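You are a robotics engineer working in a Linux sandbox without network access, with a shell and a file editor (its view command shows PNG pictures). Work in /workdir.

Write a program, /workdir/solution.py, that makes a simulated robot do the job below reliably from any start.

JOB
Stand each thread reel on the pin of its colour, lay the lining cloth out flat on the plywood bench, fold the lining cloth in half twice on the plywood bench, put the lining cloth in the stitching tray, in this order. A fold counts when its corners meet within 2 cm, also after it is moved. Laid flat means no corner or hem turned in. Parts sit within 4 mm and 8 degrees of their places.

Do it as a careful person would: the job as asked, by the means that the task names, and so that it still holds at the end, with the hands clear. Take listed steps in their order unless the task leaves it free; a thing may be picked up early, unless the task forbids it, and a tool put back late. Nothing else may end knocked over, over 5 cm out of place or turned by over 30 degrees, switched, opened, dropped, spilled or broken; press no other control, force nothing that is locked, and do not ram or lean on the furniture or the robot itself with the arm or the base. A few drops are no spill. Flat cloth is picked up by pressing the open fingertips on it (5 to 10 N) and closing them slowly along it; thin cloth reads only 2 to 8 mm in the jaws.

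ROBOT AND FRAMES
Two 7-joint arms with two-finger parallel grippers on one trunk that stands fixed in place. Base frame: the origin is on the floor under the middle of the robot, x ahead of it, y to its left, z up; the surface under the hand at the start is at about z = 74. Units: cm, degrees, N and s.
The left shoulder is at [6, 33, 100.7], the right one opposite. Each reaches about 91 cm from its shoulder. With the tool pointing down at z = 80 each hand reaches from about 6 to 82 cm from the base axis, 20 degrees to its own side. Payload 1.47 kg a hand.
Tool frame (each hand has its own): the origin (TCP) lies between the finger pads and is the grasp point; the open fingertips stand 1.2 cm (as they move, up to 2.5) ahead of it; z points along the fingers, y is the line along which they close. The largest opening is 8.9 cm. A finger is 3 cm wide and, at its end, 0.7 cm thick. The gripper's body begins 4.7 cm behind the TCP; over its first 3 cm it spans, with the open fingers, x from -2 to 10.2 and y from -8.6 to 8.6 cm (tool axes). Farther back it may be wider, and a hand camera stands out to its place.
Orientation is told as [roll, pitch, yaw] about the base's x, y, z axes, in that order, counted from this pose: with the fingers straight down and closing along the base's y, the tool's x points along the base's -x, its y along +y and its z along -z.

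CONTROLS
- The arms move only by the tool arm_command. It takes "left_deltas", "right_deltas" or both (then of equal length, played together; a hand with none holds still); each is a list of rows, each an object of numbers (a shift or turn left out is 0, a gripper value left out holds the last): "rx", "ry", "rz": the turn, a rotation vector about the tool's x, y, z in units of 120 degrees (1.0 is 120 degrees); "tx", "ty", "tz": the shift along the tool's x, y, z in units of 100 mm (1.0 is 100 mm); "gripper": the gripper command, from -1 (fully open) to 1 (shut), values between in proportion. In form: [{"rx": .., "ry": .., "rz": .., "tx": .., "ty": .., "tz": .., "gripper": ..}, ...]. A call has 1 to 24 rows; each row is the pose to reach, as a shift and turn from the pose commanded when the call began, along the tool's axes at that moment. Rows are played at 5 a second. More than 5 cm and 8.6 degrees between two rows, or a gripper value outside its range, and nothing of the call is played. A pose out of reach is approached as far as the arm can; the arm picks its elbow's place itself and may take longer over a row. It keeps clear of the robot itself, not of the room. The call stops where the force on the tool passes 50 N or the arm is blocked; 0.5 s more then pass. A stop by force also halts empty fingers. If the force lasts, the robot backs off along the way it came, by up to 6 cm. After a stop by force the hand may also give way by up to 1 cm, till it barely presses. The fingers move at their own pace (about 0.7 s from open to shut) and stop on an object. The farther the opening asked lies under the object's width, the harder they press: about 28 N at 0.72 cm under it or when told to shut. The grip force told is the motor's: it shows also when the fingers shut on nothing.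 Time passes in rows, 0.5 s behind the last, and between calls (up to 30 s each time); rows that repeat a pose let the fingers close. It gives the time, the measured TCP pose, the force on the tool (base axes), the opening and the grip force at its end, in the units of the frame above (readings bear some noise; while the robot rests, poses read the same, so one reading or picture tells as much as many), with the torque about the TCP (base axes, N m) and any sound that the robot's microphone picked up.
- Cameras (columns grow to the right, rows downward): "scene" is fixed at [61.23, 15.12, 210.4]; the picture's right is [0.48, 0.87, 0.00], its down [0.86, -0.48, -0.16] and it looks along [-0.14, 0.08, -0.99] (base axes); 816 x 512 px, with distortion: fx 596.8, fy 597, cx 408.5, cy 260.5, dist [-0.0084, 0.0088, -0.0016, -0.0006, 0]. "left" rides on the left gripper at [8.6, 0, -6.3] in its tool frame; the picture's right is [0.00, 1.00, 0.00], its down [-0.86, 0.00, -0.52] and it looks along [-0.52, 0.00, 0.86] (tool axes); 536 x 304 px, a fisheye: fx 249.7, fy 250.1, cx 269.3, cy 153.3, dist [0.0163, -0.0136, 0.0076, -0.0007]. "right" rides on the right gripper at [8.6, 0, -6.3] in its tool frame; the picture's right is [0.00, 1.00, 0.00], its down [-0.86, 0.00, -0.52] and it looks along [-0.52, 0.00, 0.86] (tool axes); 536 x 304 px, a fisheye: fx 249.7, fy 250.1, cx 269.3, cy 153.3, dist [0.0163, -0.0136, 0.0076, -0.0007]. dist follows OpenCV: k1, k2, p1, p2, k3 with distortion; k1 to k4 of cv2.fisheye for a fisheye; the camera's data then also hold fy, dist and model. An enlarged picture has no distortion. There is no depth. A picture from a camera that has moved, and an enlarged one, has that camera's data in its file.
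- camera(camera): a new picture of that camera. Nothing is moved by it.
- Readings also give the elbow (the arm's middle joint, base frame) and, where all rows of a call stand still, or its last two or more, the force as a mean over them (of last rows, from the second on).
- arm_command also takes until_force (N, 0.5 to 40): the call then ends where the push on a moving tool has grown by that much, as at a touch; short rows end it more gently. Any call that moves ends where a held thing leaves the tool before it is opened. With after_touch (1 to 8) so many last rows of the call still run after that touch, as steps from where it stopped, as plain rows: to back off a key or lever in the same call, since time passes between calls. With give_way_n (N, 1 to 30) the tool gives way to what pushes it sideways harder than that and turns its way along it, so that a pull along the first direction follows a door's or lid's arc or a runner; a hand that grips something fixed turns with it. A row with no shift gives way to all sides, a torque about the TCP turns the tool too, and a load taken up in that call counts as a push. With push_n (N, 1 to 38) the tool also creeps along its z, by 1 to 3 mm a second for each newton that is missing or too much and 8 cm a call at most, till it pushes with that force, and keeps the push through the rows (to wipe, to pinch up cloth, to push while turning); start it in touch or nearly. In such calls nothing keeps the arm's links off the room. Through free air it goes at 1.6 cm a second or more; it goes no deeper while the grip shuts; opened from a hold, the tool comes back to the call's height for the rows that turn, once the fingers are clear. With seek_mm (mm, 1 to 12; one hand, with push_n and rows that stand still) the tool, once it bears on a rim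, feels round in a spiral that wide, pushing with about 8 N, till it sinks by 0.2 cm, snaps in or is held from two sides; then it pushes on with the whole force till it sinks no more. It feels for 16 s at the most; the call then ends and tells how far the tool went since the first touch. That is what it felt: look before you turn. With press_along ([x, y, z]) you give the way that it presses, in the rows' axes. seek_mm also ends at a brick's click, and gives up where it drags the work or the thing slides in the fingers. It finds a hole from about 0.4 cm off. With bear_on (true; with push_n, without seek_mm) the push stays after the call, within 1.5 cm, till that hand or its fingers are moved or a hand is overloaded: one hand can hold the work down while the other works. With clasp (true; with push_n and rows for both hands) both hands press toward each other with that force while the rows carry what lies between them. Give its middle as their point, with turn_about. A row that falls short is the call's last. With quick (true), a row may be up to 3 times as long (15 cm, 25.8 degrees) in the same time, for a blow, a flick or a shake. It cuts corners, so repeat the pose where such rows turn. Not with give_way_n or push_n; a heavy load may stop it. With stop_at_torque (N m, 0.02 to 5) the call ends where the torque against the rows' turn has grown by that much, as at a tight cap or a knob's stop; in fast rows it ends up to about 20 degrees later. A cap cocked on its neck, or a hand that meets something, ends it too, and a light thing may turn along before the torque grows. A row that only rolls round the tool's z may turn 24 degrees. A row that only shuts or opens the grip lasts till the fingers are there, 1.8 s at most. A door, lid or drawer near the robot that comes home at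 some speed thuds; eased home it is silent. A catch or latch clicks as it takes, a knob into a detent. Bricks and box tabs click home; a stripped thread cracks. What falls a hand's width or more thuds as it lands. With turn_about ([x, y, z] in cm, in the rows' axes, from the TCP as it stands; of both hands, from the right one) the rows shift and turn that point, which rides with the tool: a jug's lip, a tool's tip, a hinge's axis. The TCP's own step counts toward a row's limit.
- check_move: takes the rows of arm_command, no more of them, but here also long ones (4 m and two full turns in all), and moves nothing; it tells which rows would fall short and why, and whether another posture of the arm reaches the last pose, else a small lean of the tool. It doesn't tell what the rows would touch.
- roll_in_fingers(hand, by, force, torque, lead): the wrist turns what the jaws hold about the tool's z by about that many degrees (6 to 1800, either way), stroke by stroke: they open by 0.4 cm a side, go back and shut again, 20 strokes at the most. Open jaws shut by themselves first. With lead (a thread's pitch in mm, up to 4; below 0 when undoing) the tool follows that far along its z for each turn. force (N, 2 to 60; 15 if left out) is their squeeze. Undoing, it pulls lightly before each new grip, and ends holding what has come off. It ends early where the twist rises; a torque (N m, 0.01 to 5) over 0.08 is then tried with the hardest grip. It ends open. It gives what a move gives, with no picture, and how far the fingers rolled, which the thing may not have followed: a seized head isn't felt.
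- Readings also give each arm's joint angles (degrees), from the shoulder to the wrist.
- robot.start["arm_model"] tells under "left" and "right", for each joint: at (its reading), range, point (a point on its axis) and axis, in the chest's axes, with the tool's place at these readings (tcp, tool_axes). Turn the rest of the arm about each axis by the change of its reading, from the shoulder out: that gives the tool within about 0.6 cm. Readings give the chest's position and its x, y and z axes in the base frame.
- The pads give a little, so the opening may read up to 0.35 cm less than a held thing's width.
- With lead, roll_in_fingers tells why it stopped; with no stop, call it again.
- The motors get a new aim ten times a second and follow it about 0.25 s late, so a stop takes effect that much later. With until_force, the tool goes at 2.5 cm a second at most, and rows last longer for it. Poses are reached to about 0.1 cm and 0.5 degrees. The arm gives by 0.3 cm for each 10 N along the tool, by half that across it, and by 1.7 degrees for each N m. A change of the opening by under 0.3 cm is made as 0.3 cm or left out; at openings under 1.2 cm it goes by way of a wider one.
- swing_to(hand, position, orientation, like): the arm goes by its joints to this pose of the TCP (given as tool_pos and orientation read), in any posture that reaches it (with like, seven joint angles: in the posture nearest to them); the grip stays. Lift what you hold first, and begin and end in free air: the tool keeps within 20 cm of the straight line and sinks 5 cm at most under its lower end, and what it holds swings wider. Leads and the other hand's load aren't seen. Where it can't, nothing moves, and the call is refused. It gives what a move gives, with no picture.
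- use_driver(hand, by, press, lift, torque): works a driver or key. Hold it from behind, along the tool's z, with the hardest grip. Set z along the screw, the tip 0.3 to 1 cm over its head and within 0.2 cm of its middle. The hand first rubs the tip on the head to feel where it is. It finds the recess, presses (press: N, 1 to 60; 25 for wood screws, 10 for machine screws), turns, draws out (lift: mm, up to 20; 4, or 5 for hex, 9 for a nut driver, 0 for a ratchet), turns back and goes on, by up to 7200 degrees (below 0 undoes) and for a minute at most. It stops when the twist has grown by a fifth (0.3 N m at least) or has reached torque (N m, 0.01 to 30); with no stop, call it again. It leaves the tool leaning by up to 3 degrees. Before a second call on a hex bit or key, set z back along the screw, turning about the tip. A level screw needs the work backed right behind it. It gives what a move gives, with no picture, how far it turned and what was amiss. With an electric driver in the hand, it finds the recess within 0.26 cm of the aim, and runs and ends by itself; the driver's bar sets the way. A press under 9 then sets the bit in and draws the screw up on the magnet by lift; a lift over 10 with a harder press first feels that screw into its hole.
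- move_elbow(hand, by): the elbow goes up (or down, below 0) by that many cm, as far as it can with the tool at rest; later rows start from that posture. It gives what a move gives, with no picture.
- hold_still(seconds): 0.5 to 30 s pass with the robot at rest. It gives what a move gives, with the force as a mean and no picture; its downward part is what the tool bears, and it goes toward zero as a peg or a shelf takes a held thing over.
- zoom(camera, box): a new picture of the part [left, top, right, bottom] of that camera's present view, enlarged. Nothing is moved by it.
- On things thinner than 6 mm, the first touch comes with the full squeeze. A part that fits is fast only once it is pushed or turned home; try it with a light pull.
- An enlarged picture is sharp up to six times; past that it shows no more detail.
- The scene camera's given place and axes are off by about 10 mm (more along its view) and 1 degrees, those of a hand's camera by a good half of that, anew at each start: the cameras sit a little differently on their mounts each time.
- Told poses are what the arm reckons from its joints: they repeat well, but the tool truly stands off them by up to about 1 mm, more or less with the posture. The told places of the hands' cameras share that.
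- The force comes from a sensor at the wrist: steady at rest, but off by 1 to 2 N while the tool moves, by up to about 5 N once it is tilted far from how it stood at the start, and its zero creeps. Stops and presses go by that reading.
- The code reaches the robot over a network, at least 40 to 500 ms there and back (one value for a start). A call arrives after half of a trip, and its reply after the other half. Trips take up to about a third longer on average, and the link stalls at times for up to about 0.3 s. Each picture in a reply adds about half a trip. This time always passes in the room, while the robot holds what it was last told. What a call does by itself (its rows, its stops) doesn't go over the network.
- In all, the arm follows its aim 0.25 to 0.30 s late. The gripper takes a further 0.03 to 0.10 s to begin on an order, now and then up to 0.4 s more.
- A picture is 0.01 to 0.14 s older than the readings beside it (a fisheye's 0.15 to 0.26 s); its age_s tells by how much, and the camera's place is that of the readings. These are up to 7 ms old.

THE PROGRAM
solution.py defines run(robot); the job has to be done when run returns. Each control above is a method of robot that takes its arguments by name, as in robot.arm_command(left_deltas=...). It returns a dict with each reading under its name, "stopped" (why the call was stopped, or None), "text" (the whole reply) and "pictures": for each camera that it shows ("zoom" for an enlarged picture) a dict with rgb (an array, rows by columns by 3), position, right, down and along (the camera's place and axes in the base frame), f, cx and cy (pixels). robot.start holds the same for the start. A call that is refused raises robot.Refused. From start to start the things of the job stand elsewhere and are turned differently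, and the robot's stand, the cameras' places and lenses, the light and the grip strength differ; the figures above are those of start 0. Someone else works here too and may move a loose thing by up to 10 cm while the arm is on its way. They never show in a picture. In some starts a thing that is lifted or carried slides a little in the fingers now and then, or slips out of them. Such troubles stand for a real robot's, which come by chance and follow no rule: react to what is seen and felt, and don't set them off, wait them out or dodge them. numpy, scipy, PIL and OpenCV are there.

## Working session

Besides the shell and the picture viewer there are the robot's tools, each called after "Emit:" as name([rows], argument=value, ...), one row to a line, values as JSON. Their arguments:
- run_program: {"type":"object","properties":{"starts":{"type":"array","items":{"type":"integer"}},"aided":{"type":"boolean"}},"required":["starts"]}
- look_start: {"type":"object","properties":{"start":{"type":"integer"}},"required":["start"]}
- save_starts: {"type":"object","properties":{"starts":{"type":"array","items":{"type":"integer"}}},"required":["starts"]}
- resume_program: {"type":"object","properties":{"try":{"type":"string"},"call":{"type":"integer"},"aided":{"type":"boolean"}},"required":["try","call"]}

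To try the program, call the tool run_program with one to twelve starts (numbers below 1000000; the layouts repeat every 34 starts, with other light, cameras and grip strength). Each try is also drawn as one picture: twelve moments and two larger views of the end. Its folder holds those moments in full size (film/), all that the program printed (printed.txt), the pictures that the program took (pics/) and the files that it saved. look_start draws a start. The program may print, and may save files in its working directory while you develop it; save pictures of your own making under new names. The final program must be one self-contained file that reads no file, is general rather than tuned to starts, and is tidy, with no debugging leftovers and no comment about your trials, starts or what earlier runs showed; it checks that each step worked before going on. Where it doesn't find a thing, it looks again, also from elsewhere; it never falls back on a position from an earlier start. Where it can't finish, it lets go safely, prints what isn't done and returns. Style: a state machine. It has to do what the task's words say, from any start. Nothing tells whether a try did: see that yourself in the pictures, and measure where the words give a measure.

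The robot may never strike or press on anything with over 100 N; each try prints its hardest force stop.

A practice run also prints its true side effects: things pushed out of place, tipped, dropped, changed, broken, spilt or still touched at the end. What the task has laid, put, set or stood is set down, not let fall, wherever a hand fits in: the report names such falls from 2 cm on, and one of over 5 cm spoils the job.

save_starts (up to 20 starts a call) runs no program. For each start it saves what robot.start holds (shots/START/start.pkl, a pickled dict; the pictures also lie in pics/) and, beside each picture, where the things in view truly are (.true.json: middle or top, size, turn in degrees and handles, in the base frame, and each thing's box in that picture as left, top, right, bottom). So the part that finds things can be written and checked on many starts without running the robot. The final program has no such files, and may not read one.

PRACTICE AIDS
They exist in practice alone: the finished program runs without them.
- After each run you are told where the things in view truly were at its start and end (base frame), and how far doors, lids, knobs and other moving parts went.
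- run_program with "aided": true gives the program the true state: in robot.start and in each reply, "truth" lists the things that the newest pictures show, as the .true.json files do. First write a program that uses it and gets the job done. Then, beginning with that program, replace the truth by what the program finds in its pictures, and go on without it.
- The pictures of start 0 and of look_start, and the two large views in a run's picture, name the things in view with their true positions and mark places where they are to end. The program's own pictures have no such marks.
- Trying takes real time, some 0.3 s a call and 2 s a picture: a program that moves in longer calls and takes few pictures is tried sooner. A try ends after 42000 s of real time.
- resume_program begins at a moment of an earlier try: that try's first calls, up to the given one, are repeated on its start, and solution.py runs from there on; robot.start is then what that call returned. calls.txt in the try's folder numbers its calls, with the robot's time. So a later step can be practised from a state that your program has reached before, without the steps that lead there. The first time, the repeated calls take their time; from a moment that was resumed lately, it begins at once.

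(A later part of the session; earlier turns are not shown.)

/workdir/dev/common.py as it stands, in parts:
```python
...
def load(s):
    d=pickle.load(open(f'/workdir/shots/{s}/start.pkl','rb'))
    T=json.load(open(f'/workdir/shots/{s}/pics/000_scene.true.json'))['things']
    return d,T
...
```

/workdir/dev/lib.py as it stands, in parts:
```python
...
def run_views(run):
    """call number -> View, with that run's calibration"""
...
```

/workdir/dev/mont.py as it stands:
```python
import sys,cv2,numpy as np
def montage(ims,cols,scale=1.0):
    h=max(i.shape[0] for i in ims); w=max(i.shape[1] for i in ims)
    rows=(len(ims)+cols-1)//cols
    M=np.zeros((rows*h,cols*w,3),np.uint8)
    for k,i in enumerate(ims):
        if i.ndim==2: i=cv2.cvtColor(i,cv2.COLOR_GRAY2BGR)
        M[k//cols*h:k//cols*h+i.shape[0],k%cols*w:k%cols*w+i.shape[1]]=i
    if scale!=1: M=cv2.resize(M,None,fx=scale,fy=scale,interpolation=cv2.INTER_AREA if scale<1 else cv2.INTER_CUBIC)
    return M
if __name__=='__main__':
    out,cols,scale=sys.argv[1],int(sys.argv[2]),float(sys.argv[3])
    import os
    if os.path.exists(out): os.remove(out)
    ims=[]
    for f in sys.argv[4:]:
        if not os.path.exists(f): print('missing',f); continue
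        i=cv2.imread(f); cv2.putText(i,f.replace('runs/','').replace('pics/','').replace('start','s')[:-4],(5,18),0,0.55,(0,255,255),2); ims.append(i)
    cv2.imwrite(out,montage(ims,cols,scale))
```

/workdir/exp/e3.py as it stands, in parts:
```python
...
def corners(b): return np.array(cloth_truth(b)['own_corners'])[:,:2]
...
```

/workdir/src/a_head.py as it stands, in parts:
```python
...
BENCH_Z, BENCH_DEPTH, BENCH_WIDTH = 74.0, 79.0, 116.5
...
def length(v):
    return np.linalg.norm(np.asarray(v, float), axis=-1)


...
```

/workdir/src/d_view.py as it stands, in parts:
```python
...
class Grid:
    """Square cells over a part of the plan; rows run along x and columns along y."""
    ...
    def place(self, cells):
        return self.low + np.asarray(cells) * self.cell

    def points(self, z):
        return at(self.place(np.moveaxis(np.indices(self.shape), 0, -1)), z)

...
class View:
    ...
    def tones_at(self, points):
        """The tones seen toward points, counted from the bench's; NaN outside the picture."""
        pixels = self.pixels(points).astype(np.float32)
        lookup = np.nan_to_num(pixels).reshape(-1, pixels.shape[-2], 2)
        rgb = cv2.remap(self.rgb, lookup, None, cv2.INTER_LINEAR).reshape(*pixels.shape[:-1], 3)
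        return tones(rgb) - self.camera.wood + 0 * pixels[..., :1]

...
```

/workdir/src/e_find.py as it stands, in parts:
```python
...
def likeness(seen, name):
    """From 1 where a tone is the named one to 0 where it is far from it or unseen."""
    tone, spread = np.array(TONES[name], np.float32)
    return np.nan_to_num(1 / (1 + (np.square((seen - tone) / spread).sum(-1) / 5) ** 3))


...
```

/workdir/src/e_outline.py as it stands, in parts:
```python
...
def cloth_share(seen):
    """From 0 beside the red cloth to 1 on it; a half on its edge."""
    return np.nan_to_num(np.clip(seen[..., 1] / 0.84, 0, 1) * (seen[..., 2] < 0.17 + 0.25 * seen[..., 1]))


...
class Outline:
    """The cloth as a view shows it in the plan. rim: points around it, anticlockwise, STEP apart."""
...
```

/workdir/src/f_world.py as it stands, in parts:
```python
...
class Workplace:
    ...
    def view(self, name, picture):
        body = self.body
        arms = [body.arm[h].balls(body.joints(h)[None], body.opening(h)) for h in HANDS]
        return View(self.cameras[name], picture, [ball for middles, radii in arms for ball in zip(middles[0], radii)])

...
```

```bash
cd /workdir; python - <<'E'
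import json,glob
for s in (0,8,11,25):
    f=glob.glob(f'shots/{s}/pics/*scene.true.json')+glob.glob(f'shots/{s}/*scene*.true.json')
    if not f: print(s,'none'); continue
    T=json.load(open(f[0])); T=T if isinstance(T,list) else T.get('things',T)
    print(s,[t for t in T if 'bench' in t['name']])
E
cat src/a_head.py; grep -n "def find_bench" -A32 src/e_find.py; cat src/e_outline.py
```

```text
0 [{'name': 'plywood bench', 'top': [59.5, 30.7, 74.0], 'size': [116.5, 79.0], 'yaw': -90.0}]
8 [{'name': 'plywood bench', 'top': [64.5, -4.3, 74.0], 'size': [116.5, 79.0], 'yaw': -90.0}]
11 [{'name': 'plywood bench', 'top': [59.5, 0.7, 74.0], 'size': [116.5, 79.0], 'yaw': -90.0}]
25 [{'name': 'plywood bench', 'top': [59.5, -4.3, 74.0], 'size': [116.5, 79.0], 'yaw': -90.0}]
import itertools
import math
from collections import Counter
from contextlib import suppress
from dataclasses import dataclass, replace
from functools import cached_property

import cv2
import numpy as np
from scipy import ndimage
from scipy.optimize import least_squares
from scipy.spatial.transform import Rotation

HANDS = ("left", "right")
SIDE = {"left": 1.0, "right": -1.0}
OTHER = {"left": "right", "right": "left"}
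UP = np.array([0.0, 0.0, 1.0])
MAX_OPENING = 8.9

# Sizes of the things of the job, in cm.
BENCH_Z, BENCH_DEPTH, BENCH_WIDTH = 74.0, 79.0, 116.5
STAND_FRONT = 15.5  # of the robot's own stand, which is as high as the bench
BOARD_HALF, BOARD_THICKNESS = (15.0, 4.0), 0.9
REEL_RADIUS, REEL_HEIGHT, BORE_RADIUS = 1.5, 5.6, 0.46
TRAY_HALF, TRAY_RIM_Z, TRAY_FLOOR_Z = (14.0, 19.0), 77.5, 74.5
TRAY_BAY, TRAY_BAY_HALF = (0.0, -3.5), (13.0, 14.5)
PIN_ROW, PIN_SPACING, PIN_TOP_Z = 14.7, 5.4, 79.5
DISC_RADIUS, DISC_Z = 2.2, 76.0
SEATED_TOP_Z = DISC_Z + REEL_HEIGHT
CLOTH_SIDES, CLOTH_THICKNESS = (37.1, 43.0), 0.2
COLOURS = ("pink", "black", "white", "blue", "yellow")


def unit(v):
    v = np.asarray(v, float)
    return v / np.maximum(np.linalg.norm(v, axis=-1, keepdims=True), 1e-9)


def length(v):
    return np.linalg.norm(np.asarray(v, float), axis=-1)


def wrap(angle):
    return (angle + 180.0) % 360.0 - 180.0


def bearing(v):
    return math.degrees(math.atan2(v[1], v[0]))


def way(angle):
    return np.array([math.cos(math.radians(angle)), math.sin(math.radians(angle))])


def across(v):
    return np.array([-v[1], v[0]])


def at(xy, z):
    """Points of the plan, put at a height."""
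    xy = np.asarray(xy, float)[..., :2]
    return np.concatenate([xy, np.broadcast_to(np.asarray(z, float)[..., None], xy.shape[:-1] + (1,))], -1)


def turning(vector):
    """The matrix of a rotation vector in degrees."""
    return cv2.Rodrigues(np.radians(np.asarray(vector, float)))[0]


def spokes(count):
    angles = np.arange(count) * 2 * np.pi / count
    return np.column_stack([np.cos(angles), np.sin(angles)])
41:def find_bench(views):
42-    """The bench's front and left edges: the best place for its outline around bare wood."""
43-    grid = Grid((0.0, -90.0), (125.0, 110.0), 0.5)
44-    depth, width = round(BENCH_DEPTH / grid.cell), round(BENCH_WIDTH / grid.cell)
45-    score = 0.0
46-    for view in views:
47-        seen = cv2.GaussianBlur(view.tones_at(grid.points(BENCH_Z)), (3, 3), 0)
48-        for axis, sign in itertools.product((0, 1), (-1, 1)):
49-            inner, outer = np.roll(seen, 2 * sign, axis), np.roll(seen, -2 * sign, axis)
50-            step = np.nan_to_num(np.clip(length((inner - outer) * [1, 3, 3]) - 0.08, 0, 0.3))
51-            edge = step * likeness(inner, "wood") * (1.3 - likeness(np.roll(seen, -7 * sign, axis), "wood"))
52-            total = np.cumsum(edge, 1 - axis)
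53-            if axis == 0:
54-                side = (total[:, width:] - total[:, :-width])[depth * (sign > 0):][:grid.shape[0] - depth]
55-            else:
56-                side = (total[depth:] - total[:-depth])[:, width * (sign > 0):][:, :grid.shape[1] - width]
57-            score = score + side
58-    score = ndimage.gaussian_filter(score, 1.5)
59-    return grid.place(np.unravel_index(score.argmax(), score.shape))
60-
61-
62-def find_board(views, low, high, tray):
63-    """The reel board: a strip a little darker than the wood around it. None if it isn't seen."""
64-    grid = Grid(low, high, 0.5)
65-    off_tray = (np.abs(tray.local(grid.points(0.0))) - TRAY_HALF).max(-1) > 5.0
66-    slopes = 0.0
67-    for view in views:
68-        seen = view.tones_at(grid.points(BENCH_Z + BOARD_THICKNESS))
69-        brown = ndimage.binary_erosion(off_tray & (length(seen[..., 1:]) < 0.14))
70-        lightness = cv2.GaussianBlur(np.nan_to_num(seen[..., 0]), (0, 0), 1.0)
71-        slopes = slopes + np.clip(np.gradient(lightness), -0.04, 0.04) * brown / len(views)
72-    cells = Grid((-18.0, -18.0), (18.1, 18.1), grid.cell).points(0.0)
73-    best, found = 0.008, None


# ---------------------------------------------------------------- seeing the cloth

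def cloth_share(seen):
    """From 0 beside the red cloth to 1 on it; a half on its edge."""
    return np.nan_to_num(np.clip(seen[..., 1] / 0.84, 0, 1) * (seen[..., 2] < 0.17 + 0.25 * seen[..., 1]))


def largest_patch(mask):
    labels, count = ndimage.label(ndimage.binary_opening(mask, iterations=2))
    if not count:
        return labels > 0
    patch = labels == 1 + np.bincount(labels.ravel())[1:].argmax()
    return ndimage.binary_fill_holes(ndimage.binary_dilation(patch, iterations=3, mask=mask))


def fit_line(points):
    """A point of the line through points, its way from first to last, and how far they stray from it."""
    middle = points.mean(0)
    _, spread, axes = np.linalg.svd(points - middle, full_matrices=False)
    return middle, axes[0] * np.sign(axes[0] @ (points[-1] - points[0]) + 1e-9), spread[1] / math.sqrt(len(points))


def crossing(a, a_way, b, b_way):
    return a + a_way * ((b - a) @ across(b_way)) / (a_way @ across(b_way) + 1e-9)


@dataclass
class Tip:
    """A point of the cloth's outline that juts out. ways: along the outline, ahead and back.
    corner: where these would meet. quality: from 0 to 1, how much it looks like a free corner of the cloth."""
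    index: int
    point: np.ndarray
    ways: tuple
    corner: np.ndarray
    quality: float


class Outline:
    """The cloth as a view shows it in the plan. rim: points around it, anticlockwise, STEP apart."""

    STEP = 0.25

    def __init__(self, view, low, high, z=BENCH_Z + CLOTH_THICKNESS):
        self.grid = Grid(low, high, 0.125)
        seen = cv2.GaussianBlur(np.nan_to_num(view.tones_at(self.grid.points(z))), (0, 0), 0.8)
        self.mask = largest_patch(cloth_share(seen) > 0.5)
        self.area = self.mask.sum() * self.grid.cell ** 2
        if self.area < 60.0:
            raise Setback("the lining cloth is not to be seen")
        contours, _ = cv2.findContours(self.mask.astype(np.uint8), cv2.RETR_EXTERNAL, cv2.CHAIN_APPROX_NONE)
        rim = ndimage.gaussian_filter1d(self.grid.place(max(contours, key=len)[:, 0, ::-1]), 1.0, axis=0, mode="wrap")
        run = np.concatenate([[0.0], np.cumsum(length(np.diff(rim, axis=0)))])
        self.rim = np.column_stack([np.interp(np.arange(0.0, run[-1], self.STEP), run, line) for line in rim.T])
        self.depth = ndimage.distance_transform_edt(self.mask) * self.grid.cell
        lightness = seen[..., 0]
        self.creases = np.abs(cv2.GaussianBlur(lightness, (0, 0), 1.0) - cv2.GaussianBlur(lightness, (0, 0), 3.0))

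    @property
    def inner_edges(self):
        """The points well inside the rim where a hem or a sharp fold shows."""
        return self.grid.place(np.argwhere((self.creases > 0.03) & (self.depth > 2.0)))

    def turned_back(self):
        return len(self.inner_edges) * self.grid.cell ** 2 > 6.0

    def stretch(self, index, start, end):
        """The rim's points between two distances along it from a point."""
        steps = np.linspace(start, end, round(abs(end - start) / self.STEP) + 1) / self.STEP
        return self.rim[(index + np.round(steps).astype(int)) % len(self.rim)]

    @cached_property
    def tips(self):
        ahead, back = unit(np.roll(self.rim, -8, 0) - self.rim), unit(self.rim - np.roll(self.rim, 8, 0))
        turn = np.degrees(np.arctan2((across(back.T).T * ahead).sum(1), (back * ahead).sum(1)))
        return [self.tip(k) for k in np.flatnonzero((turn > 30) & (turn == ndimage.maximum_filter1d(turn, 21, mode="wrap")))]

    def tip(self, index):
        (a, ahead, a_stray), (b, back, b_stray) = (fit_line(self.stretch(index, 0.75 * s, 5.0 * s)) for s in (1, -1))
        point = self.rim[index]
        angle = (bearing(back) - bearing(ahead)) % 360
        corner = crossing(a, ahead, b, back)
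        blunt = length(corner - point)
        inside = point + Grid((0.0, 0.0), (6.0, 6.0), 0.25).points(0.0)[..., :2] @ np.array([ahead, back])
        inside = inside[self.grid.read(self.depth, inside) > 0.9]
        creased = np.mean(self.grid.read(self.creases, inside) > 0.02) if len(inside) else 1.0
        quality = (np.interp(angle, (15, 50, 78, 100, 125, 160), (0.5, 0.8, 1.0, 1.0, 0.3, 0.1))
                   * np.interp(blunt, (0.4, 1.2), (1.0, 0.5))
                   * np.interp(a_stray + b_stray, (0.08, 0.3), (1.0, 0.6))
                   * np.interp(creased, (0.02, 0.3), (1.0, 0.6)))
        return Tip(index, point, (ahead, back), corner if blunt < 1.5 else point, float(quality))

    def worth(self, a, b):
        """How likely it is that the cloth falls open when it hangs from two tips: most of all if
        a whole edge runs from the one to the other."""
        apart = length(a.point - b.point)
        run = self.STEP * min((a.index - b.index) % len(self.rim), (b.index - a.index) % len(self.rim))
        whole = max(np.interp(run - side, (-9.0, -1.0, 1.0, 5.0), (0.0, 1.0, 1.0, 0.0)) * weight
                    for side, weight in zip(CLOTH_SIDES, (1.0, 0.85)))
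        straight = np.interp(apart / run, (0.82, 0.95, 0.99), (0.0, 0.8, 1.0))
        return (a.quality + b.quality + min(a.quality, b.quality)) * (0.4 + whole * straight) * min(apart / 32.0, 1.0)

    @cached_property
    def corners(self):
        """Those of the four-sided figure that fits the rim, anticlockwise."""
        corners = cv2.boxPoints(cv2.minAreaRect(self.rim.astype(np.float32))).astype(float)
        for tolerance in (3.0, 1.0):
            sides = []
            for a, b in zip(corners, np.roll(corners, -1, 0)):
                along, off = Frame(a, bearing(b - a)).local(self.rim).T
                near = (np.abs(off) < tolerance) & (along > tolerance) & (along < length(b - a) - tolerance)
                sides.append(fit_line(self.rim[near])[:2] if near.sum() > 20 else (a, unit(b - a)))
            corners = np.array([crossing(*sides[k - 1], *sides[k]) for k in range(4)])
        return corners

    @property
    def sides(self):
        return length(np.roll(self.corners, -1, 0) - self.corners)

    @property
    def unevenness(self):
        """How far the rim and its four-sided figure are apart at the most."""
        figure = self.corners.astype(np.float32)
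        return max(max(abs(cv2.pointPolygonTest(figure, tuple(point), True)) for point in self.rim[::2]),
                   length(self.rim[:, None] - self.corners).min(0).max())
```

```bash
cd /workdir; cat src/f_world.py; cat dev/lib.py; ls runs/104_start8 runs/104_start8/pics | head -20; ls runs/089_start1/pics | head -3
```

```text
# ---------------------------------------------------------------- the workplace

HAND_CAMERA, HAND_CAMERA_AIM = np.array([8.6, 0.0, -6.3]), unit([-0.42, 0.0, 0.91])
TRAVEL_Z, SHELF_Z = 91.0, 116.0


class Workplace:
    """What is known of the bench and the things on it, and the ways to look at them."""

    def __init__(self, body):
        self.body = body
        pictures = body.robot.start["pictures"]
        self.cameras = {name: Camera(name, pictures[name]) for name in ("scene", *HANDS)}
        self.first_views = [self.view(name, pictures[name]) for name in self.cameras]
        self.corner = find_bench(self.first_views)
        self.doubt = 2.0
        self.tray = self.board = None
        self.standing, self.seated, self.heap = {}, set(), []
        self.parkings = {}

    @property
    def bounds(self):
        return self.corner, self.corner + [BENCH_DEPTH, BENCH_WIDTH]

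    def pin(self, colour):
        return self.tray.place(PINS[COLOURS.index(colour)])

    def seat(self, colour):
        """Where the top of a reel is on its pin."""
        return at(self.pin(colour), SEATED_TOP_Z)

    def reel_tops(self, but=None):
        tops = {**self.standing, **{colour: self.seat(colour) for colour in self.seated}}
        return [top for colour, top in tops.items() if colour != but]

    def ground(self, xy):
        """The height of what a reel stands on at a place."""
        if (np.abs(self.tray.local(xy)) < TRAY_HALF).all():
            return DISC_Z if self.tray.local(xy)[1] > PIN_ROW - 3.4 else TRAY_FLOOR_Z
        on_board = self.board and (np.abs(self.board.local(xy)) < BOARD_HALF).all()
        return BENCH_Z + BOARD_THICKNESS if on_board else BENCH_Z

    def furniture(self):
        """The walls along the bench's left and far edges, the shelf on struts over its far right
        corner, the robot's own stand and all that is behind it."""
        (_, right), (far, left) = self.bounds
        return [block((50.0, left + 50.3), (200.0, 50.0), rounding=self.doubt),
                block((far + 50.0, 0.0), (50.0, 200.0), rounding=self.doubt),
                block((far, right), (28.5, 35.0), 130.0, 113.5, rounding=self.doubt),
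                *[block((far, right + aside), (out, 1.0), 130.0, low, rounding=self.doubt)
                  for aside in (3.2, 31.7) for out, low in ((8.0, 103.0), (15.0, 107.0), (22.0, 110.5))],
                block((0.0, 0.0), (STAND_FRONT, 48.0), BENCH_Z),
                block((-5.0, 0.0), rounding=3.0),
                block((-67.0, 0.0), (50.0, 200.0))]

    def blocks(self, but=None):
        """All that the hands must keep off, but for one reel."""
        blocks = self.furniture() + self.heap
        blocks += [block(top, top=top[2], rounding=REEL_RADIUS) for top in self.reel_tops(but)]
        blocks += [block(pin, top=PIN_TOP_Z, rounding=0.3) for pin in self.tray.place(PINS)] + self.board_blocks()
        x, y = np.subtract(TRAY_HALF, 0.5)
        for middle, half in (((x, 0), (0, y)), ((-x, 0), (0, y)), ((0, -y), (x, 0)), ((0, y), (x, 0))):
            blocks.append(block(self.tray.place(middle), half, TRAY_RIM_Z, yaw=self.tray.yaw, rounding=0.5))
        return blocks + [block(self.pin("white"), (x, 3.4), DISC_Z, yaw=self.tray.yaw)]

    def board_blocks(self):
        board = self.board
        return [block(board.centre, BOARD_HALF, BENCH_Z + BOARD_THICKNESS, yaw=board.yaw)] if board else []

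    def bare(self, points, margin=0.5):
        """How far points of the bench are from its front edge, the board, and a margin round the tray."""
        blocks = [block(self.tray.centre, TRAY_HALF, yaw=self.tray.yaw, rounding=margin), *self.board_blocks()]
        return np.minimum(gaps(at(points, BENCH_Z / 2), blocks), points[..., 0] - self.corner[0])

    def in_tray(self, points):
        return (np.abs(self.tray.local(points) - TRAY_BAY) < np.add(TRAY_BAY_HALF, 0.5)).all()

    def overall(self, height=86.0):
        """The furniture, and a layer over the whole bench that covers whatever may be on it."""
        return self.furniture() + [block(np.mean(self.bounds, 0), (BENCH_DEPTH / 2, BENCH_WIDTH / 2), height)]

    def go(self, route):
        self.body.travel(route, self.overall())

    def view(self, name, picture):
        body = self.body
        arms = [body.arm[h].balls(body.joints(h)[None], body.opening(h)) for h in HANDS]
        return View(self.cameras[name], picture, [ball for middles, radii in arms for ball in zip(middles[0], radii)])

    def look(self, name):
        return self.view(name, self.body.call("camera", camera=name)["pictures"][name])

    def look_closer(self, points):
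        """An enlarged picture of the scene that covers some points."""
        whole = self.first_views[0]
        pixels = whole.pixels(points, anywhere=True).reshape(-1, 2)
        low = np.clip(pixels.min(0), 0, whole.size - 60)
        box = [int(v) for v in (*low, *np.clip(pixels.max(0), low + 60, whole.size))]
        return self.view("scene", self.body.call("zoom", camera="scene", box=box)["pictures"]["zoom"])

    def nearer_hand(self, point):
        return min(HANDS, key=lambda hand: length(point[:2] - self.body.arm[hand].shoulder[:2]))

    def look_at(self, hand, target, turn=0.0, tilt=25.0, distance=28.0):
        """Points a hand's camera at a target, as nearly from the asked side as the arm can."""
        outward = self.body.arm[hand].outward(target)
        options = []
        for t, lean, far in itertools.product(range(-100, 101, 20), (0, 12, 25, 40, 55), (0, 5, 12)):
            pose = Pose.tilted(target, outward + t, lean)
            pose = pose.shifted(-pose.axes @ (HAND_CAMERA + (distance + far) * HAND_CAMERA_AIM))
            behind = max(0.0, self.corner[0] - pose.pos[0])
            options.append((abs(t - turn) + abs(lean - tilt) + 4 * far + 10 * behind, [pose]))
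        self.go(self.body.best_route(hand, options, MAX_OPENING, self.overall()))
        return self.look(hand)

    def parking(self, hand):
        """A place on a hand's own side, out of the other's way and the scene camera's view."""
        if (hand, self.doubt) not in self.parkings:
            arm, options = self.body.arm[hand], []
            for facing, reach, z in itertools.product(range(-20, 61, 10), (25, 30, 36), (95, 101)):
                pos = at(arm.shoulder[:2] + reach * way(SIDE[hand] * facing), z)
                options.append((2 * abs(reach - 30) - z / 3 - facing, [Pose.tilted(pos, SIDE[hand] * (facing - 15))]))
            lane = Grid(self.corner + [2.0, 20.0], self.corner + [50.0, 97.0], 1.5).points(BENCH_Z)

            def price(route):
                middles, radii = arm.balls(route.postures, PINCH_OPENING)
                view = View(self.cameras["scene"], self.first_views[0].picture, zip(middles[0], radii))
                return route.price + 3 * view.hidden(lane).sum()

            routes = self.body.routes(hand, options, MAX_OPENING, self.overall())
            self.parkings[hand, self.doubt] = min(routes, key=lambda route: (route.room < 0, price(route)))
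        return self.parkings[hand, self.doubt]

    def park(self, hand):
        route = self.parking(hand)
        if length(self.body.pose(hand).pos - route.keys[0].pos) > 1.0:
            self.go(route)

    def loose_tops(self, view, reach=200.0):
        """The reel tops over the bench in a view but for those at the pins, which a pin on a pale disc may feign."""
        low, high = np.clip(view.position[:2] + [[-reach], [reach]], *self.bounds)
        pins = self.tray.place(PINS)
        return [(top, colour) for top, colour in find_reel_tops(view, low - 1.0, high + 1.0)
                if length(pins - view.slid(top, DISC_Z)[:2]).min() > DISC_RADIUS
                and length(pins - view.slid(top, SEATED_TOP_Z)[:2]).min() > REEL_RADIUS]

    def calibrate(self, views):
        """Adjusts the cameras and the places of tray and reels till all their lines of sight meet."""
        tops = [(view, top, colour) for view in views for top, colour in self.loose_tops(view)]
        named = [(top, colour) for view, top, colour in tops if colour and length(top - view.position) < 70.0]
        reels = {colour: np.median([top for top, c in named if c == colour], 0) for _, colour in named}
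        sightings = []
        for view in views:
            tray = find_tray(view, self.tray.centre - 30.0, self.tray.centre + 30.0)
            seen = {COLOURS.index(colour): disc for colour, disc in (find_discs(view, tray) if tray else {}).items()}
            for k, guess in enumerate(reels.values(), len(PINS)):
                near = min((top for v, top, _ in tops if v is view), key=lambda t: length(t - guess), default=guess + 9)
                if length(near - guess) < (4.5 if view.camera.name == "scene" else 3.0):
                    seen[k] = near
            if seen:
                sightings.append((view, list(seen), view.pixels(list(seen.values()), anywhere=True)))
        doubts = np.concatenate([camera.doubt for camera in self.cameras.values()])

        def misses(unknowns, heights, height_doubt, tolerance):
            errors, tray, places = np.split(unknowns, [len(doubts), len(doubts) + 3])
            for camera, error in zip(self.cameras.values(), errors.reshape(3, -1)):
                camera.error = error
            self.tray, self.standing = Frame(tray[:2], tray[2]), dict(zip(reels, places.reshape(-1, 3)))
            marks = np.vstack([at(self.tray.place(PINS), DISC_Z), places.reshape(-1, 3)])
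            off = np.vstack([view.pixels(marks[seen], anywhere=True) - pixels for view, seen, pixels in sightings]) / 0.5
            off /= np.sqrt(1 + length(off) / tolerance + (length(off) / (3 * tolerance)) ** 2)[:, None]
            return np.concatenate([errors / doubts, (places[2::3] - heights) / height_doubt, off.ravel()])

        unknowns = np.concatenate([0 * doubts, self.tray.centre, [self.tray.yaw], *reels.values()])
        for height_doubt, tolerance in ((0.5, 20.0), (0.03, 3.0)):
            heights = np.array([self.ground(self.standing.get(c, reels[c])) + REEL_HEIGHT for c in reels])
            unknowns = least_squares(misses, unknowns, args=(heights, height_doubt, tolerance), max_nfev=10).x
            misses(unknowns, heights, height_doubt, tolerance)
            self.board = find_board([v for v in views if v.camera.name != "right"], *self.bounds, self.tray)
        self.corner, self.doubt = find_bench(self.first_views + views[-1:]), 0.0

    def fit_tray(self, middles):
        """Moves the tray so that its pins are under the middles of their colours."""
        if middles:
            own = np.array([PINS[COLOURS.index(colour)] for colour in middles])
            seen = np.array(list(middles.values()))[:, :2]
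            yaw = bearing((own[:, 0] - own[:, 0].mean()) @ seen) if len(middles) > 2 else self.tray.yaw
            self.tray = Frame(seen.mean(0) - Frame(np.zeros(2), yaw).place(own.mean(0)), yaw)

    def note_tray(self, view):
        """Brings the tray's place up to date. Returns the free discs and the seated tops that show."""
        def marks(tray):
            tops = find_seated(view, tray)
            discs = {c: middle for c, middle in find_discs(view, tray).items() if c not in self.seated | set(tops)}
            return len(discs) + len(tops), tray, discs, tops

        found = marks(self.tray)
        if found[0] < 3:
            middle = self.pin("white")
            rough = find_tray(view, middle - 28.0, middle + 28.0, self.seated, self.tray.yaw + np.arange(-60, 61, 2))
            found = max(found, marks(rough or self.tray), key=lambda option: option[0])
        _, self.tray, discs, tops = found
        self.fit_tray({**discs, **tops})
        return discs, tops

    def note_board(self, view):
        board = self.board and find_board([view], *self.bounds, self.tray)
        if board and 1.5 < length(board.centre - self.board.centre) < 12.0:
            self.board = board

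    def note_reels(self, view):
        """Brings the places of the standing reels in a hand's view up to date. Returns their colours."""
        seen = set()
        for top, colour in self.loose_tops(view, 26.0):
            z = self.ground(top) + REEL_HEIGHT
            if gaps(at(top, BENCH_Z), self.heap) > 2.0 or top[2] < z + 0.7:
                top = view.slid(top, z)
            lost = set(COLOURS) - self.seated - set(self.standing)
            known = [c for c, old in self.standing.items() if length((top - old)[:2]) < 2.4]
            if known and colour not in lost:
                colour = known[0]
            elif len(lost) == 1 and not colour:
                colour, = lost
            if colour and colour not in self.seated | seen:
                self.standing = {c: old for c, old in self.standing.items() if c not in known} | {colour: top}
                seen.add(colour)
        return seen

    def note_heap(self, view):
        """Covers the cloth with blocks that grow higher toward its middle."""
        grid = Grid(*self.bounds, 0.5)
        inside = ndimage.distance_transform_edt(largest_patch(cloth_share(view.tones_at(grid.points(76.0))) > 0.5))
        cells = np.argwhere(inside[::7, ::7] > 1) * 7
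        self.heap = [block(grid.place(cell), top=min(83.0, 77.5 + 0.6 * inside[tuple(cell)]), rounding=2.0)
                     for cell in cells]

    def cloth_outline(self):
        """The cloth as the scene camera sees it, or a hand's where the shelf is in the way."""
        with suppress(NoWay):
            self.park("left")
        for hand in reversed(HANDS):
            self.park(hand)
        grid = Grid(self.bounds[0] - 4.0, self.bounds[1], 0.5)
        points = grid.points(BENCH_Z)
        scene = self.look("scene")
        self.note_tray(scene)
        self.note_board(scene)
        points = points[largest_patch(cloth_share(scene.tones_at(points)) > 0.5)]
        if not len(points):
            raise Setback("the lining cloth is not to be seen")
        around, middle = points[::5, None] + at(4.0 * spokes(8), 0.0), points.mean(0)
        z = self.ground(middle) + CLOTH_THICKNESS
        if self.in_tray(middle) and gaps(scene.slid(around, SHELF_Z), self.furniture()).min() < 0:
            bay = at(self.tray.place(TRAY_BAY), z)
            return Outline(self.look_at(self.nearer_hand(bay), bay, tilt=12.0, distance=38.0), bay - 26.0, bay + 26.0, z)
        return Outline(self.look_closer(around), points.min(0) - 4.0, points.max(0) + 4.0, z)
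import glob,sys,os,time,re
from common import *
from mont import montage
for _f in sorted(glob.glob('/workdir/src/*.py')): exec(compile(open(_f).read(),_f,'exec'))
np.set_printoptions(precision=2,suppress=True,linewidth=170)
def calls(run): return {j['n']:j for j in map(json.loads,open(f'/workdir/runs/{run}/joints.jsonl'))}
def run_views(run):
    """call number -> View, with that run's calibration"""
    D=f'/workdir/runs/{run}'; J=calls(run); cal=json.load(open(D+'/calib.json')) if os.path.exists(D+'/calib.json') else None
    cams={c:Camera(c,loadpic(f'{D}/pics/000_{c}.png')) for c in('scene','left','right')}
    if cal:
        for c in cams: cams[c].error=np.array((cal['cams'][c][0]+[0])[:7])
    fs=sorted((f for f in glob.glob(D+'/pics/*.png') if not os.path.basename(f).startswith('000')),key=lambda f:int(os.path.basename(f).split('_')[0]))
    ns=[n for n,j in J.items() if j['control'] in('camera','zoom')][:len(fs)]
    class L(dict):
        def __missing__(s,n):
            v=View(cams[n],loadpic(f'{D}/pics/000_{n}.png')) if isinstance(n,str) else View(cams[J[n]['args']['camera']],loadpic(fs[ns.index(n)])); s[n]=v
            prev=[j for k,j in J.items() if not isinstance(n,str) and k<n and 'left_width' in j]
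            if prev:
                for h in HANDS:
                    c,r=Arm(h,[0,0,100.7]).balls(np.array([prev[-1][h+'_joint angles']]),prev[-1][h+'_width']); v.balls+=list(zip(c[0],r))
            return v
    V=L(); V.ns=ns; V.J=J; V.cams=cams; V.cal=cal; return V
runs/104_start8:
calib.json
calls.txt
film
film.png
joints.jsonl
log.txt
pics
printed.txt
solution.py

runs/104_start8/pics:
000_left.json
000_left.png
000_right.json
000_right.png
000_scene.json
000_scene.png
002_right.json
002_right.pngls: cannot access 'runs/089_start1/pics': No such file or directory
```

```bash
cd /workdir; cat src/d_view.py | sed -n 1,143p; sed -n 1,40p src/e_find.py; cat > dev/edge.py <<'E'
from lib import *
for d in sorted(glob.glob('/workdir/runs/104_start*'),key=lambda d:int(d.split('start')[-1])):
    run=d.split('/')[-1]; V=run_views(run)
    for c,(e,w) in V.cal['cams'].items(): V.cams[c].wood=np.array(w,np.float32)
    front=None; out=[]; offs=[]
    for n in V.ns:
        j=V.J[n]
        for t in j.get('truth',[]):
            if t['name']=='plywood bench': front=t['top'][0]-39.5
        if j['control']=='zoom' and j['args']['camera']=='scene' and n>20:
            c=[t for t in j['truth'] if t['name']=='lining cloth']
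            if not c: continue
            C=np.array(c[0]['own_corners'])
            if c[0]['lies_open']<.45 and np.ptp(C[:,:2],axis=0).max()>4: continue
            v=V[n]
            g=Grid((front-3,-50),(front+3,60),.1); T=v.tones_at(g.points(74.))
            ok=~np.isnan(T[...,0]).any(0)&(cloth_share(T).max(0)<.3)
            if ok.sum()>10:
                R=cv2.GaussianBlur(np.exp(np.nan_to_num(T[...,0])),(0,0),1)[:,ok]; G=np.gradient(R,axis=0); k=np.abs(G).argmax(0)
                out.append(np.median(front-3+.1*k)-front)
            if c[0]['lies_open']>.97:
                o=Outline(v,C[:,:2].min(0)-4,C[:,:2].max(0)+4)
                for p in C:
                    q=o.corners[length(o.corners-p[:2]).argmin()]
                    if p[0]<40 and p[2]<74.3 and length(q-p[:2])<1.3: offs.append(q-p[:2])
    print(run,front,'est',V.cal['corner'][0],'local',np.round(out,1),'cloth off',np.mean(offs,0).round(2) if offs else None,len(offs))
E
cd dev; python edge.py
```

```text
# ---------------------------------------------------------------- cameras

def tones(rgb):
    """Logarithmic lightness, redness and blueness: a colour cast only shifts them."""
    red, green, blue = np.moveaxis(np.log(np.asarray(rgb, np.float32) + 8.0), -1, 0)
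    return np.stack([(red + green + blue) / 3, red - green, blue - green], -1)


class Camera:
    """What is learnt of a camera: the errors of its mount and lens, and the tone in which it sees the bench."""

    def __init__(self, name, picture):
        self.name = name
        self.error = np.zeros(7)  # shift in cm, turn in degrees, focal length in per cent
        self.doubt = np.array([1.0, 1.0, 2.0, 1.0, 1.0, 1.0, 1.0]) * (1.0 if name == "scene" else 0.6)
        self.wood = np.zeros(3, np.float32)
        seen = View(self, picture).tones_at(Grid((28.0, -25.0), (95.0, 45.0), 1.0).points(BENCH_Z))
        seen = seen[(seen[..., 1] < 0.5) & (seen[..., 0] > np.nanpercentile(seen[..., 0], 40))]
        self.wood = np.median(seen, 0)


class Grid:
    """Square cells over a part of the plan; rows run along x and columns along y."""

    def __init__(self, low, high, cell):
        self.low, self.cell = np.asarray(low, float)[:2], cell
        self.shape = tuple(np.ceil((np.asarray(high)[:2] - self.low) / cell).astype(int))

    def place(self, cells):
        return self.low + np.asarray(cells) * self.cell

    def points(self, z):
        return at(self.place(np.moveaxis(np.indices(self.shape), 0, -1)), z)

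    def read(self, values, xy):
        cells = np.moveaxis((np.asarray(xy)[..., :2] - self.low) / self.cell, -1, 0)
        found = ndimage.map_coordinates(values, cells.reshape(2, -1), order=1, mode="nearest")
        return found.reshape(cells.shape[1:])


class View:
    """A picture with its camera's geometry, and balls that cover the arms as they then stood."""

    def __init__(self, camera, picture, balls=()):
        self.camera, self.picture, self.balls = camera, picture, list(balls)
        self.rgb = np.ascontiguousarray(picture["rgb"])
        self.size = np.array(self.rgb.shape[1::-1])
        self.focal = np.array([picture["f"], picture.get("fy", picture["f"])])
        self.middle = np.array([picture["cx"], picture["cy"]])
        self.told_axes = np.column_stack([picture["right"], picture["down"], picture["along"]])

    @property
    def position(self):
        return self.picture["position"] + self.told_axes @ self.camera.error[:3]

    @property
    def axes(self):
        return self.told_axes @ turning(self.camera.error[3:6])

    def pixels(self, points, anywhere=False):
        """Where points show in the picture; NaN for those outside it."""
        x, y, z = np.moveaxis((np.asarray(points, float) - self.position) @ self.axes, -1, 0)
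        radius = np.hypot(x, y) + 1e-9
        angle = np.arctan2(radius, z)
        model = self.picture.get("model")
        if model == "fisheye":
            scale = angle * np.polyval([*self.picture["dist"][3::-1], 1.0], angle ** 2) / radius
            x, y = x * scale, y * scale
        else:
            x, y = x / np.maximum(z, 1e-3), y / np.maximum(z, 1e-3)
            if model:
                k1, k2, p1, p2, k3 = self.picture["dist"]
                r2 = x * x + y * y
                scale = np.polyval([k3, k2, k1, 1.0], r2) + 2 * (p1 * y + p2 * x)
                x, y = x * scale + p2 * r2, y * scale + p1 * r2
        pixels = np.stack([x, y], -1) * self.focal * (1 + self.camera.error[6] / 100) + self.middle
        shown = (angle < 1.05) & ((pixels >= 0) & (pixels <= self.size - 1)).all(-1)
        return np.where(shown[..., None] | anywhere, pixels, np.nan)

    def tones_at(self, points):
        """The tones seen toward points, counted from the bench's; NaN outside the picture."""
        pixels = self.pixels(points).astype(np.float32)
        lookup = np.nan_to_num(pixels).reshape(-1, pixels.shape[-2], 2)
        rgb = cv2.remap(self.rgb, lookup, None, cv2.INTER_LINEAR).reshape(*pixels.shape[:-1], 3)
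        return tones(rgb) - self.camera.wood + 0 * pixels[..., :1]

    def hidden(self, points, more_balls=()):
        """Which points lie behind the arms, or behind more balls."""
        rays = unit(np.asarray(points, float) - self.position).astype(np.float32)
        behind = np.zeros(rays.shape[:-1], bool)
        for middle, radius in self.balls + list(more_balls):
            distance = length(middle - self.position)
            if distance > 2.5 * radius:
                behind |= rays @ unit(middle - self.position).astype(np.float32) > math.cos(radius / distance)
        return behind

    def slant(self, point):
        """How far a point's line of sight runs sideways for each cm of height."""
        return length((self.position - point)[:2]) / (self.position[2] - point[2])

    def slid(self, points, z):
        """Points moved along their lines of sight to a height."""
        rays = np.asarray(points, float) - self.position
        return self.position + rays * ((z - self.position[2]) / rays[..., 2])[..., None]


def ring_mean(values, inner, outer, cell):
    reach = math.ceil(outer / cell)
    radius = np.hypot(*np.mgrid[-reach:reach + 1, -reach:reach + 1]) * cell
    kernel = ((radius >= inner) & (radius <= outer)).astype(np.float32)
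    return cv2.filter2D(np.asarray(values, np.float32), -1, kernel / kernel.sum())


def peaks(score, least, apart):
    """The cells where a score tops its surroundings, best first."""
    cells = np.argwhere((score > least) & (score == ndimage.maximum_filter(score, apart)))
    return cells[np.argsort(-score[tuple(cells.T)])]


def fit_circle(view, centre, radius):
    """Fits the rim of an evenly coloured level disc near a point of its plane. Returns its middle,
    its radius and the share of the rim that is seen."""
    z, middle, rays = centre[2], np.array(centre[:2]), spokes(64)
    for span in (0.3 * radius, 0.18 * radius):
        radii = radius + np.linspace(-span, span, 41)
        seen = view.tones_at(at(middle + rays[:, None] * radii[:, None], z))
        change = length(ndimage.gaussian_filter1d(seen * [1.0, 2.0, 2.0], 2.0, axis=1, order=1, mode="nearest"))
        shown = np.isfinite(change).all(1)
        if shown.sum() < 32:
            return np.array(centre), radius, 0.0
        change = change[shown]
        near = np.abs(np.arange(41) - change.argmax(1)[:, None]) <= 8
        weights = np.maximum(change - 0.6 * change.max(1, keepdims=True), 1e-9) * near
        rim = middle + rays[shown] * (weights @ radii / weights.sum(1))[:, None]
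        for tolerance in (0.3, 0.2, 0.1, 0.06, 0.05, 0.05):
            misses = length(rim - middle) - radius
            trust = 1 / (1 + (misses / tolerance) ** 2)
            slopes = np.column_stack([unit(rim - middle), np.ones(len(rim))])
            step = np.linalg.lstsq(slopes * trust[:, None], misses * trust, rcond=None)[0]
            middle, radius = middle + step[:2], radius + step[2]
    return at(middle, z), radius, np.sum(np.abs(misses) < 0.1) / len(rays)


# ---------------------------------------------------------------- finding things

# Tones counted from the bench's, and how far they stray.
TONES = {
    "wood": ((-0.05, 0.0, 0.0), (0.35, 0.04, 0.05)),
    "flange": ((0.15, -0.17, 0.26), (0.45, 0.08, 0.075)),
    "pink": ((-0.4, 0.7, 0.55), (0.45, 0.15, 0.13)),
    "black": ((-1.25, -0.08, 0.2), (0.35, 0.1, 0.13)),
    "white": ((0.0, -0.08, 0.19), (0.4, 0.045, 0.055)),
    "blue": ((-0.7, -0.45, 0.62), (0.45, 0.17, 0.17)),
    "yellow": ((-0.4, 0.09, -0.85), (0.45, 0.1, 0.22)),
}
SHADE = np.array([-0.37, 0.05, -0.09])  # how the tone of an upright face differs from that of a level one


def likeness(seen, name):
    """From 1 where a tone is the named one to 0 where it is far from it or unseen."""
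    tone, spread = np.array(TONES[name], np.float32)
    return np.nan_to_num(1 / (1 + (np.square((seen - tone) / spread).sum(-1) / 5) ** 3))


@dataclass(frozen=True)
class Frame:
    """A place and a turn in the plan."""
    centre: np.ndarray
    yaw: float

    @property
    def axes(self):
        return np.array([way(self.yaw), across(way(self.yaw))])

    def place(self, local):
        return self.centre + np.asarray(local, float) @ self.axes

    def local(self, xy):
        return (np.asarray(xy, float)[..., :2] - self.centre) @ self.axes.T


104_start1 20.0 est 19.5 local [-1.4 -1.4 -1.4 -1.1 -1.4 -0.5 -1.4 -0.5 -0.5] cloth off [0.02 0.2 ] 8
104_start3 20.0 est 19.5 local [-0.7 -0.7 -0.7 -0.7 -0.7 -0.7 -0.6 -0.7 -0.6 -0.7 -0.7 -0.7 -0.7 -0.7 -0.6] cloth off [-0.31  0.06] 10
104_start5 20.0 est 20.0 local [-0.6 -0.6 -0.6 -0.6 -0.6 -0.6 -0.6] cloth off [0.18 0.02] 6
104_start8 25.0 est 25.0 local [-0.6 -0.6 -0.5 -0.6 -0.5 -0.5 -0.5 -0.5 -0.5 -0.5] cloth off [-0.05  0.19] 6
104_start11 20.0 est 19.5 local [-0.6 -0.6 -0.6 -0.6 -0.6 -0.6 -2.5 -0.6 -0.6 -2.5 -2.5 -0.6 -0.6 -0.6] cloth off [-0.22  0.67] 9
104_start13 25.0 est 24.5 local [-0.5 -0.5 -0.4 -0.5 -0.5 -0.4 -0.4 -0.4 -0.4 -0.4] cloth off [0.52 0.28] 2
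104_start15 20.0 est 20.0 local [-0.4 -1.3 -0.4 -0.4 -1.3 -0.4 -0.4 -1.3 -0.4 -0.4 -0.4 -0.4 -0.4] cloth off [ 0.22 -0.14] 5
104_start20 25.0 est 25.5 local [-0.4 -0.3 -0.4 -0.4 -0.3 -0.3 -0.3 -0.4 -0.3 -0.4 -0.4 -0.3] cloth off [0.1  0.13] 5
104_start25 20.0 est 19.0 local [-1.8 -1.8 -1.6 -1.6 -1.6 -1.6 -1.6 -1.7 -1.7 -1.8 -1.8 -1.7 -0.7] cloth off [-0.01  0.01] 4
104_start26 25.0 est 25.0 local [-0.4 -0.5 -0.5 -0.4 -0.5 -0.4 -0.4 -0.4 -0.4 -0.4 -0.4 -0.5 -0.5] cloth off [-0.05  0.25] 6
104_start30 20.0 est 19.5 local [-2.3 -2.2 -2.2 -0.3 -0.3 -2.2] cloth off None 0
104_start32 25.0 est 25.0 local [-0.5 -0.5 -0.4 -0.4 -0.5 -0.4 -0.4 -0.4 -0.4 -0.5 -0.4 -0.5 -0.5 -0.5] cloth off [ 0.33 -0.19] 3
```

```bash
cd /workdir; cat > dev/edge2.py <<'E'
from lib import *
def find_front(view, corner):
    grid = Grid(corner + [-2.0, 25.0], corner + [2.0, 95.0], 0.1)
    seen = view.tones_at(grid.points(BENCH_Z))
    change = np.nanmedian(length(seen - seen[-1])[:, likeness(seen[-1], "wood") > 0.5], 1)
    return grid.place([np.flatnonzero(change > 0.25).max(initial=0) + 0.5, 0])[0]
for d in sorted(glob.glob('/workdir/runs/104_start*'),key=lambda d:int(d.split('start')[-1])):
    run=d.split('/')[-1]; V=run_views(run)
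    for c,(e,w) in V.cal['cams'].items(): V.cams[c].wood=np.array(w,np.float32)
    out=[]
    for n in V.ns:
        j=V.J[n]
        for t in j.get('truth',[]):
            if t['name']=='plywood bench': front=t['top'][0]-40
        if j['control']=='camera' and j['args']['camera']=='scene' and len(out)<8:
            out.append(find_front(V[n],np.array(V.cal['corner']))-front)
    print(run,front,'est',V.cal['corner'][0],'local',np.round(out,2))
E
cd dev; python edge2.py; grep -n "corner\[0\]\|\.corner +" ../src/*.py | cut -c1-170
```

```text
104_start1 19.5 est 19.5 local [-0.05 -0.05 -0.05 -0.05 -0.95 -0.55 -0.65 -0.05]
104_start3 19.5 est 19.5 local [-0.15 -0.15 -0.15 -0.15 -0.15 -0.15 -0.15 -0.15]
104_start5 19.5 est 20.0 local [0.05 0.05 0.05 0.05 0.05 0.05 0.05 0.05]
104_start8 24.5 est 25.0 local [-0.05 -0.05 -0.05 -0.25 -0.05 -0.05 -0.05 -0.05]
104_start11 19.5 est 19.5 local [-0.05 -0.05 -0.05 -0.05 -0.05 -0.15 -0.05 -0.05]
104_start13 24.5 est 24.5 local [-0.05 -0.05 -0.05 -0.05 -0.05  0.05  0.05 -0.05]
104_start15 19.5 est 20.0 local [ 0.05  0.05  0.05 -0.65  0.05  0.05 -0.65  0.05]
104_start20 24.5 est 25.5 local [0.15 0.15 0.15 0.05 0.15 0.15 0.05 0.05]
104_start25 19.5 est 19.0 local [-0.25 -0.25 -0.15 -0.15 -1.15 -0.25 -0.25 -0.25]
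104_start26 24.5 est 25.0 local [-0.05 -0.05 -0.05 -0.05 -0.05 -0.05 -0.05 -0.05]
104_start30 19.5 est 19.5 local [-0.05 -0.05 -0.05 -0.05 -0.05  0.15  0.15  0.15]
104_start32 24.5 est 25.0 local [ 0.05  0.05  0.05 -0.05  0.05  0.05  0.05 -0.05]
../src/f_world.py:25:        return self.corner, self.corner + [BENCH_DEPTH, BENCH_WIDTH]
../src/f_world.py:75:        return np.minimum(gaps(at(points, BENCH_Z / 2), blocks), points[..., 0] - self.corner[0])
../src/f_world.py:113:            behind = max(0.0, self.corner[0] - pose.pos[0])
../src/f_world.py:125:            lane = Grid(self.corner + [2.0, 20.0], self.corner + [50.0, 97.0], 1.5).points(BENCH_Z)
../src/g_reels.py:23:                view = place.look_at("right", at(place.corner + spot, BENCH_Z), tilt=40, distance=34)
../src/g_reels.py:32:        middle = np.median(tops + [at(place.corner + [25.0, 95.0], 80.0)], 0)
../src/g_reels.py:81:        spots = Grid(place.corner + 7.0, place.bounds[1] - 10.0, 3.0).points(BENCH_Z + 0.5).reshape(-1, 3)
../src/g_reels.py:87:        edge = spots[:, 0] - place.corner[0]
../src/g_reels.py:243:            yield from self.views_of(at(place.corner + spot, BENCH_Z + 2.0), (0, 20, 32))
../src/h_cloth.py:211:        at_edge = (self.cloth.rim[:, 0] < self.place.corner[0] + 1.5).sum() * self.cloth.STEP
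../src/h_cloth.py:345:        frames = [Frame(place.corner + [ahead, aside], yaw) for ahead in aheads for aside in np.arange(45.0, 95.0) for yaw in yaws]
../src/h_cloth.py:347:        free = place.bare(np.maximum(points, place.corner + [7.0 * (min(aheads) < 3.0), 0.0])).min(1)
../src/h_cloth.py:397:        tips = [tip for tip in cloth.tips if tip.point[0] > self.place.corner[0] + 2.0] or cloth.tips
../src/h_cloth.py:443:            runs = trail(hang, *drags) if drags else drape(hang, (self.place.corner[0] - goal[0]) / back[0])
../src/h_cloth.py:486:        slide = (self.place.corner[0] + 4.0 - (corners[[k, k - 3]] - span * outward)[:, 0].min()) * unit(outward + way(0.0))
../src/h_cloth.py:545:        frames = [Frame(place.corner + [ahead, aside], yaw) for ahead in np.arange(11.3, 36.0, 1.0)
../src/h_cloth.py:549:        lane = [np.minimum(points[:, ::4], place.corner + [ahead, BENCH_WIDTH]) for ahead in (4.0, 10.0, 16.0)]
../src/h_cloth.py:569:                runs = drape(hang, (self.place.corner[0] - end[0]) / back[0]) if draped else trail(hang, *P["drags"])
../src/h_cloth.py:670:        edge, aside = self.place.corner[0], -(width / 2 - SCOOP_INSET) * np.sign(across(inward) @ packet.toward_fold) * across(inward)
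../src/h_cloth.py:691:                if place.bare(np.maximum(lane, place.corner + [1.0, 0.0])).min() > min(place.bare(rim).min(), 0.0) - 0.5:
../src/z_main.py:19:        self.last_seen = at(self.place.corner + [25.0, 95.0], BENCH_Z)
```

```bash
cd /workdir/dev; python lk.py 104 3#192 5#179 15#159 15#281 26#145 11#210 3#346 25#106 20#156 20#168 26#274 26#288 size=420 cols=4; cp ../tmp/a.png ../tmp/b.png; python lk.py 104 1#139 1#151 13#130 13#144 30#164 30#176 11#223 26#301 size=420 cols=4; cd ..; for x in 3:192 5:179 15:159 15:281 26:145 11:210; do grep "LOOK #${x#*:} " runs/104_start${x%:*}/log.txt | cut -c1-230; done;  for x in 1:139 1:151 13:130 13:144 30:164; do grep "LOOK #${x#*:} " runs/104_start${x%:*}/log.txt | cut -c1-230; done
```

```text
  LOOK #192 area 810 sides [21.6  36.88 20.93 38.64] uneven 0.5 folds 0 stuck 0 (0.51, [[20.8, 28.5, 74.1], [20.3, -9.0, 74.2], [20.4, -10.1, 74.1], [20.9, 27.3, 74.2]])
  LOOK #179 area 813 sides [37.61 21.44 37.37 21.69] uneven 1.5 folds 0 stuck 0 (0.51, [[21.8, 18.4, 74.8], [22.4, -18.8, 74.1], [22.1, -18.7, 74.1], [21.6, 18.9, 74.1]])
  LOOK #159 area 805 sides [43.88 18.65 42.87 18.21] uneven 1.4 folds 0 stuck 0 (0.5, [[21.6, 26.6, 75.0], [21.5, 26.3, 74.1], [21.7, -17.1, 74.1], [21.2, -16.7, 74.1]])
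  LOOK #281 area 802 sides [38.18 22.06 37.52 20.03] uneven 0.6 folds 0 stuck 0 (0.5, [[21.8, 23.4, 74.1], [20.6, -14.3, 74.1], [21.0, -14.9, 74.7], [21.6, 22.7, 74.2]])
  LOOK #145 area 826 sides [38.71 21.23 37.43 21.94] uneven 1.5 folds 0 stuck 0 (0.51, [[25.8, 30.1, 74.1], [25.8, -7.2, 74.1], [28.0, -8.4, 74.7], [25.7, 28.4, 74.3]])
  LOOK #210 area 820 sides [37.96 21.59 37.21 21.68] uneven 0.6 folds 1 stuck 0 (0.51, [[20.2, 31.0, 74.1], [20.0, -6.5, 74.1], [20.1, -6.8, 74.1], [21.3, 29.3, 74.2]])
  LOOK #139 area 406 sides [18.62 21.27 18.52 22.02] uneven 0.5 folds 1 stuck 0 (0.26, [[20.3, -10.1, 75.4], [21.1, -10.5, 74.1], [20.3, -10.2, 74.1], [25.1, -0.9, 74.5]])
  LOOK #151 area 410 sides [18.81 21.32 18.6  22.12] uneven 0.5 folds 1 stuck 0 (0.26, [[20.2, -10.1, 75.0], [21.1, -10.6, 74.1], [20.3, -10.3, 74.1], [25.6, -0.2, 74.3]])
  LOOK #130 area 398 sides [21.87 18.36 21.29 18.18] uneven 0.9 folds 1 stuck 0 (0.25, [[25.4, 29.4, 74.1], [31.7, 22.4, 74.6], [25.7, 29.9, 74.2], [25.4, 29.0, 74.2]])
  LOOK #144 area 399 sides [21.93 18.5  21.31 18.01] uneven 0.9 folds 1 stuck 0 (0.26, [[25.5, 29.6, 74.1], [30.5, 21.1, 74.3], [25.4, 30.1, 74.2], [25.5, 29.2, 74.2]])
  LOOK #164 area 409 sides [18.61 21.42 18.88 21.67] uneven 0.3 folds 1 stuck 0 (0.27, [[23.1, 10.8, 75.7], [20.0, 1.7, 74.1], [20.2, 1.6, 74.7], [20.3, 1.0, 74.8]])
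```

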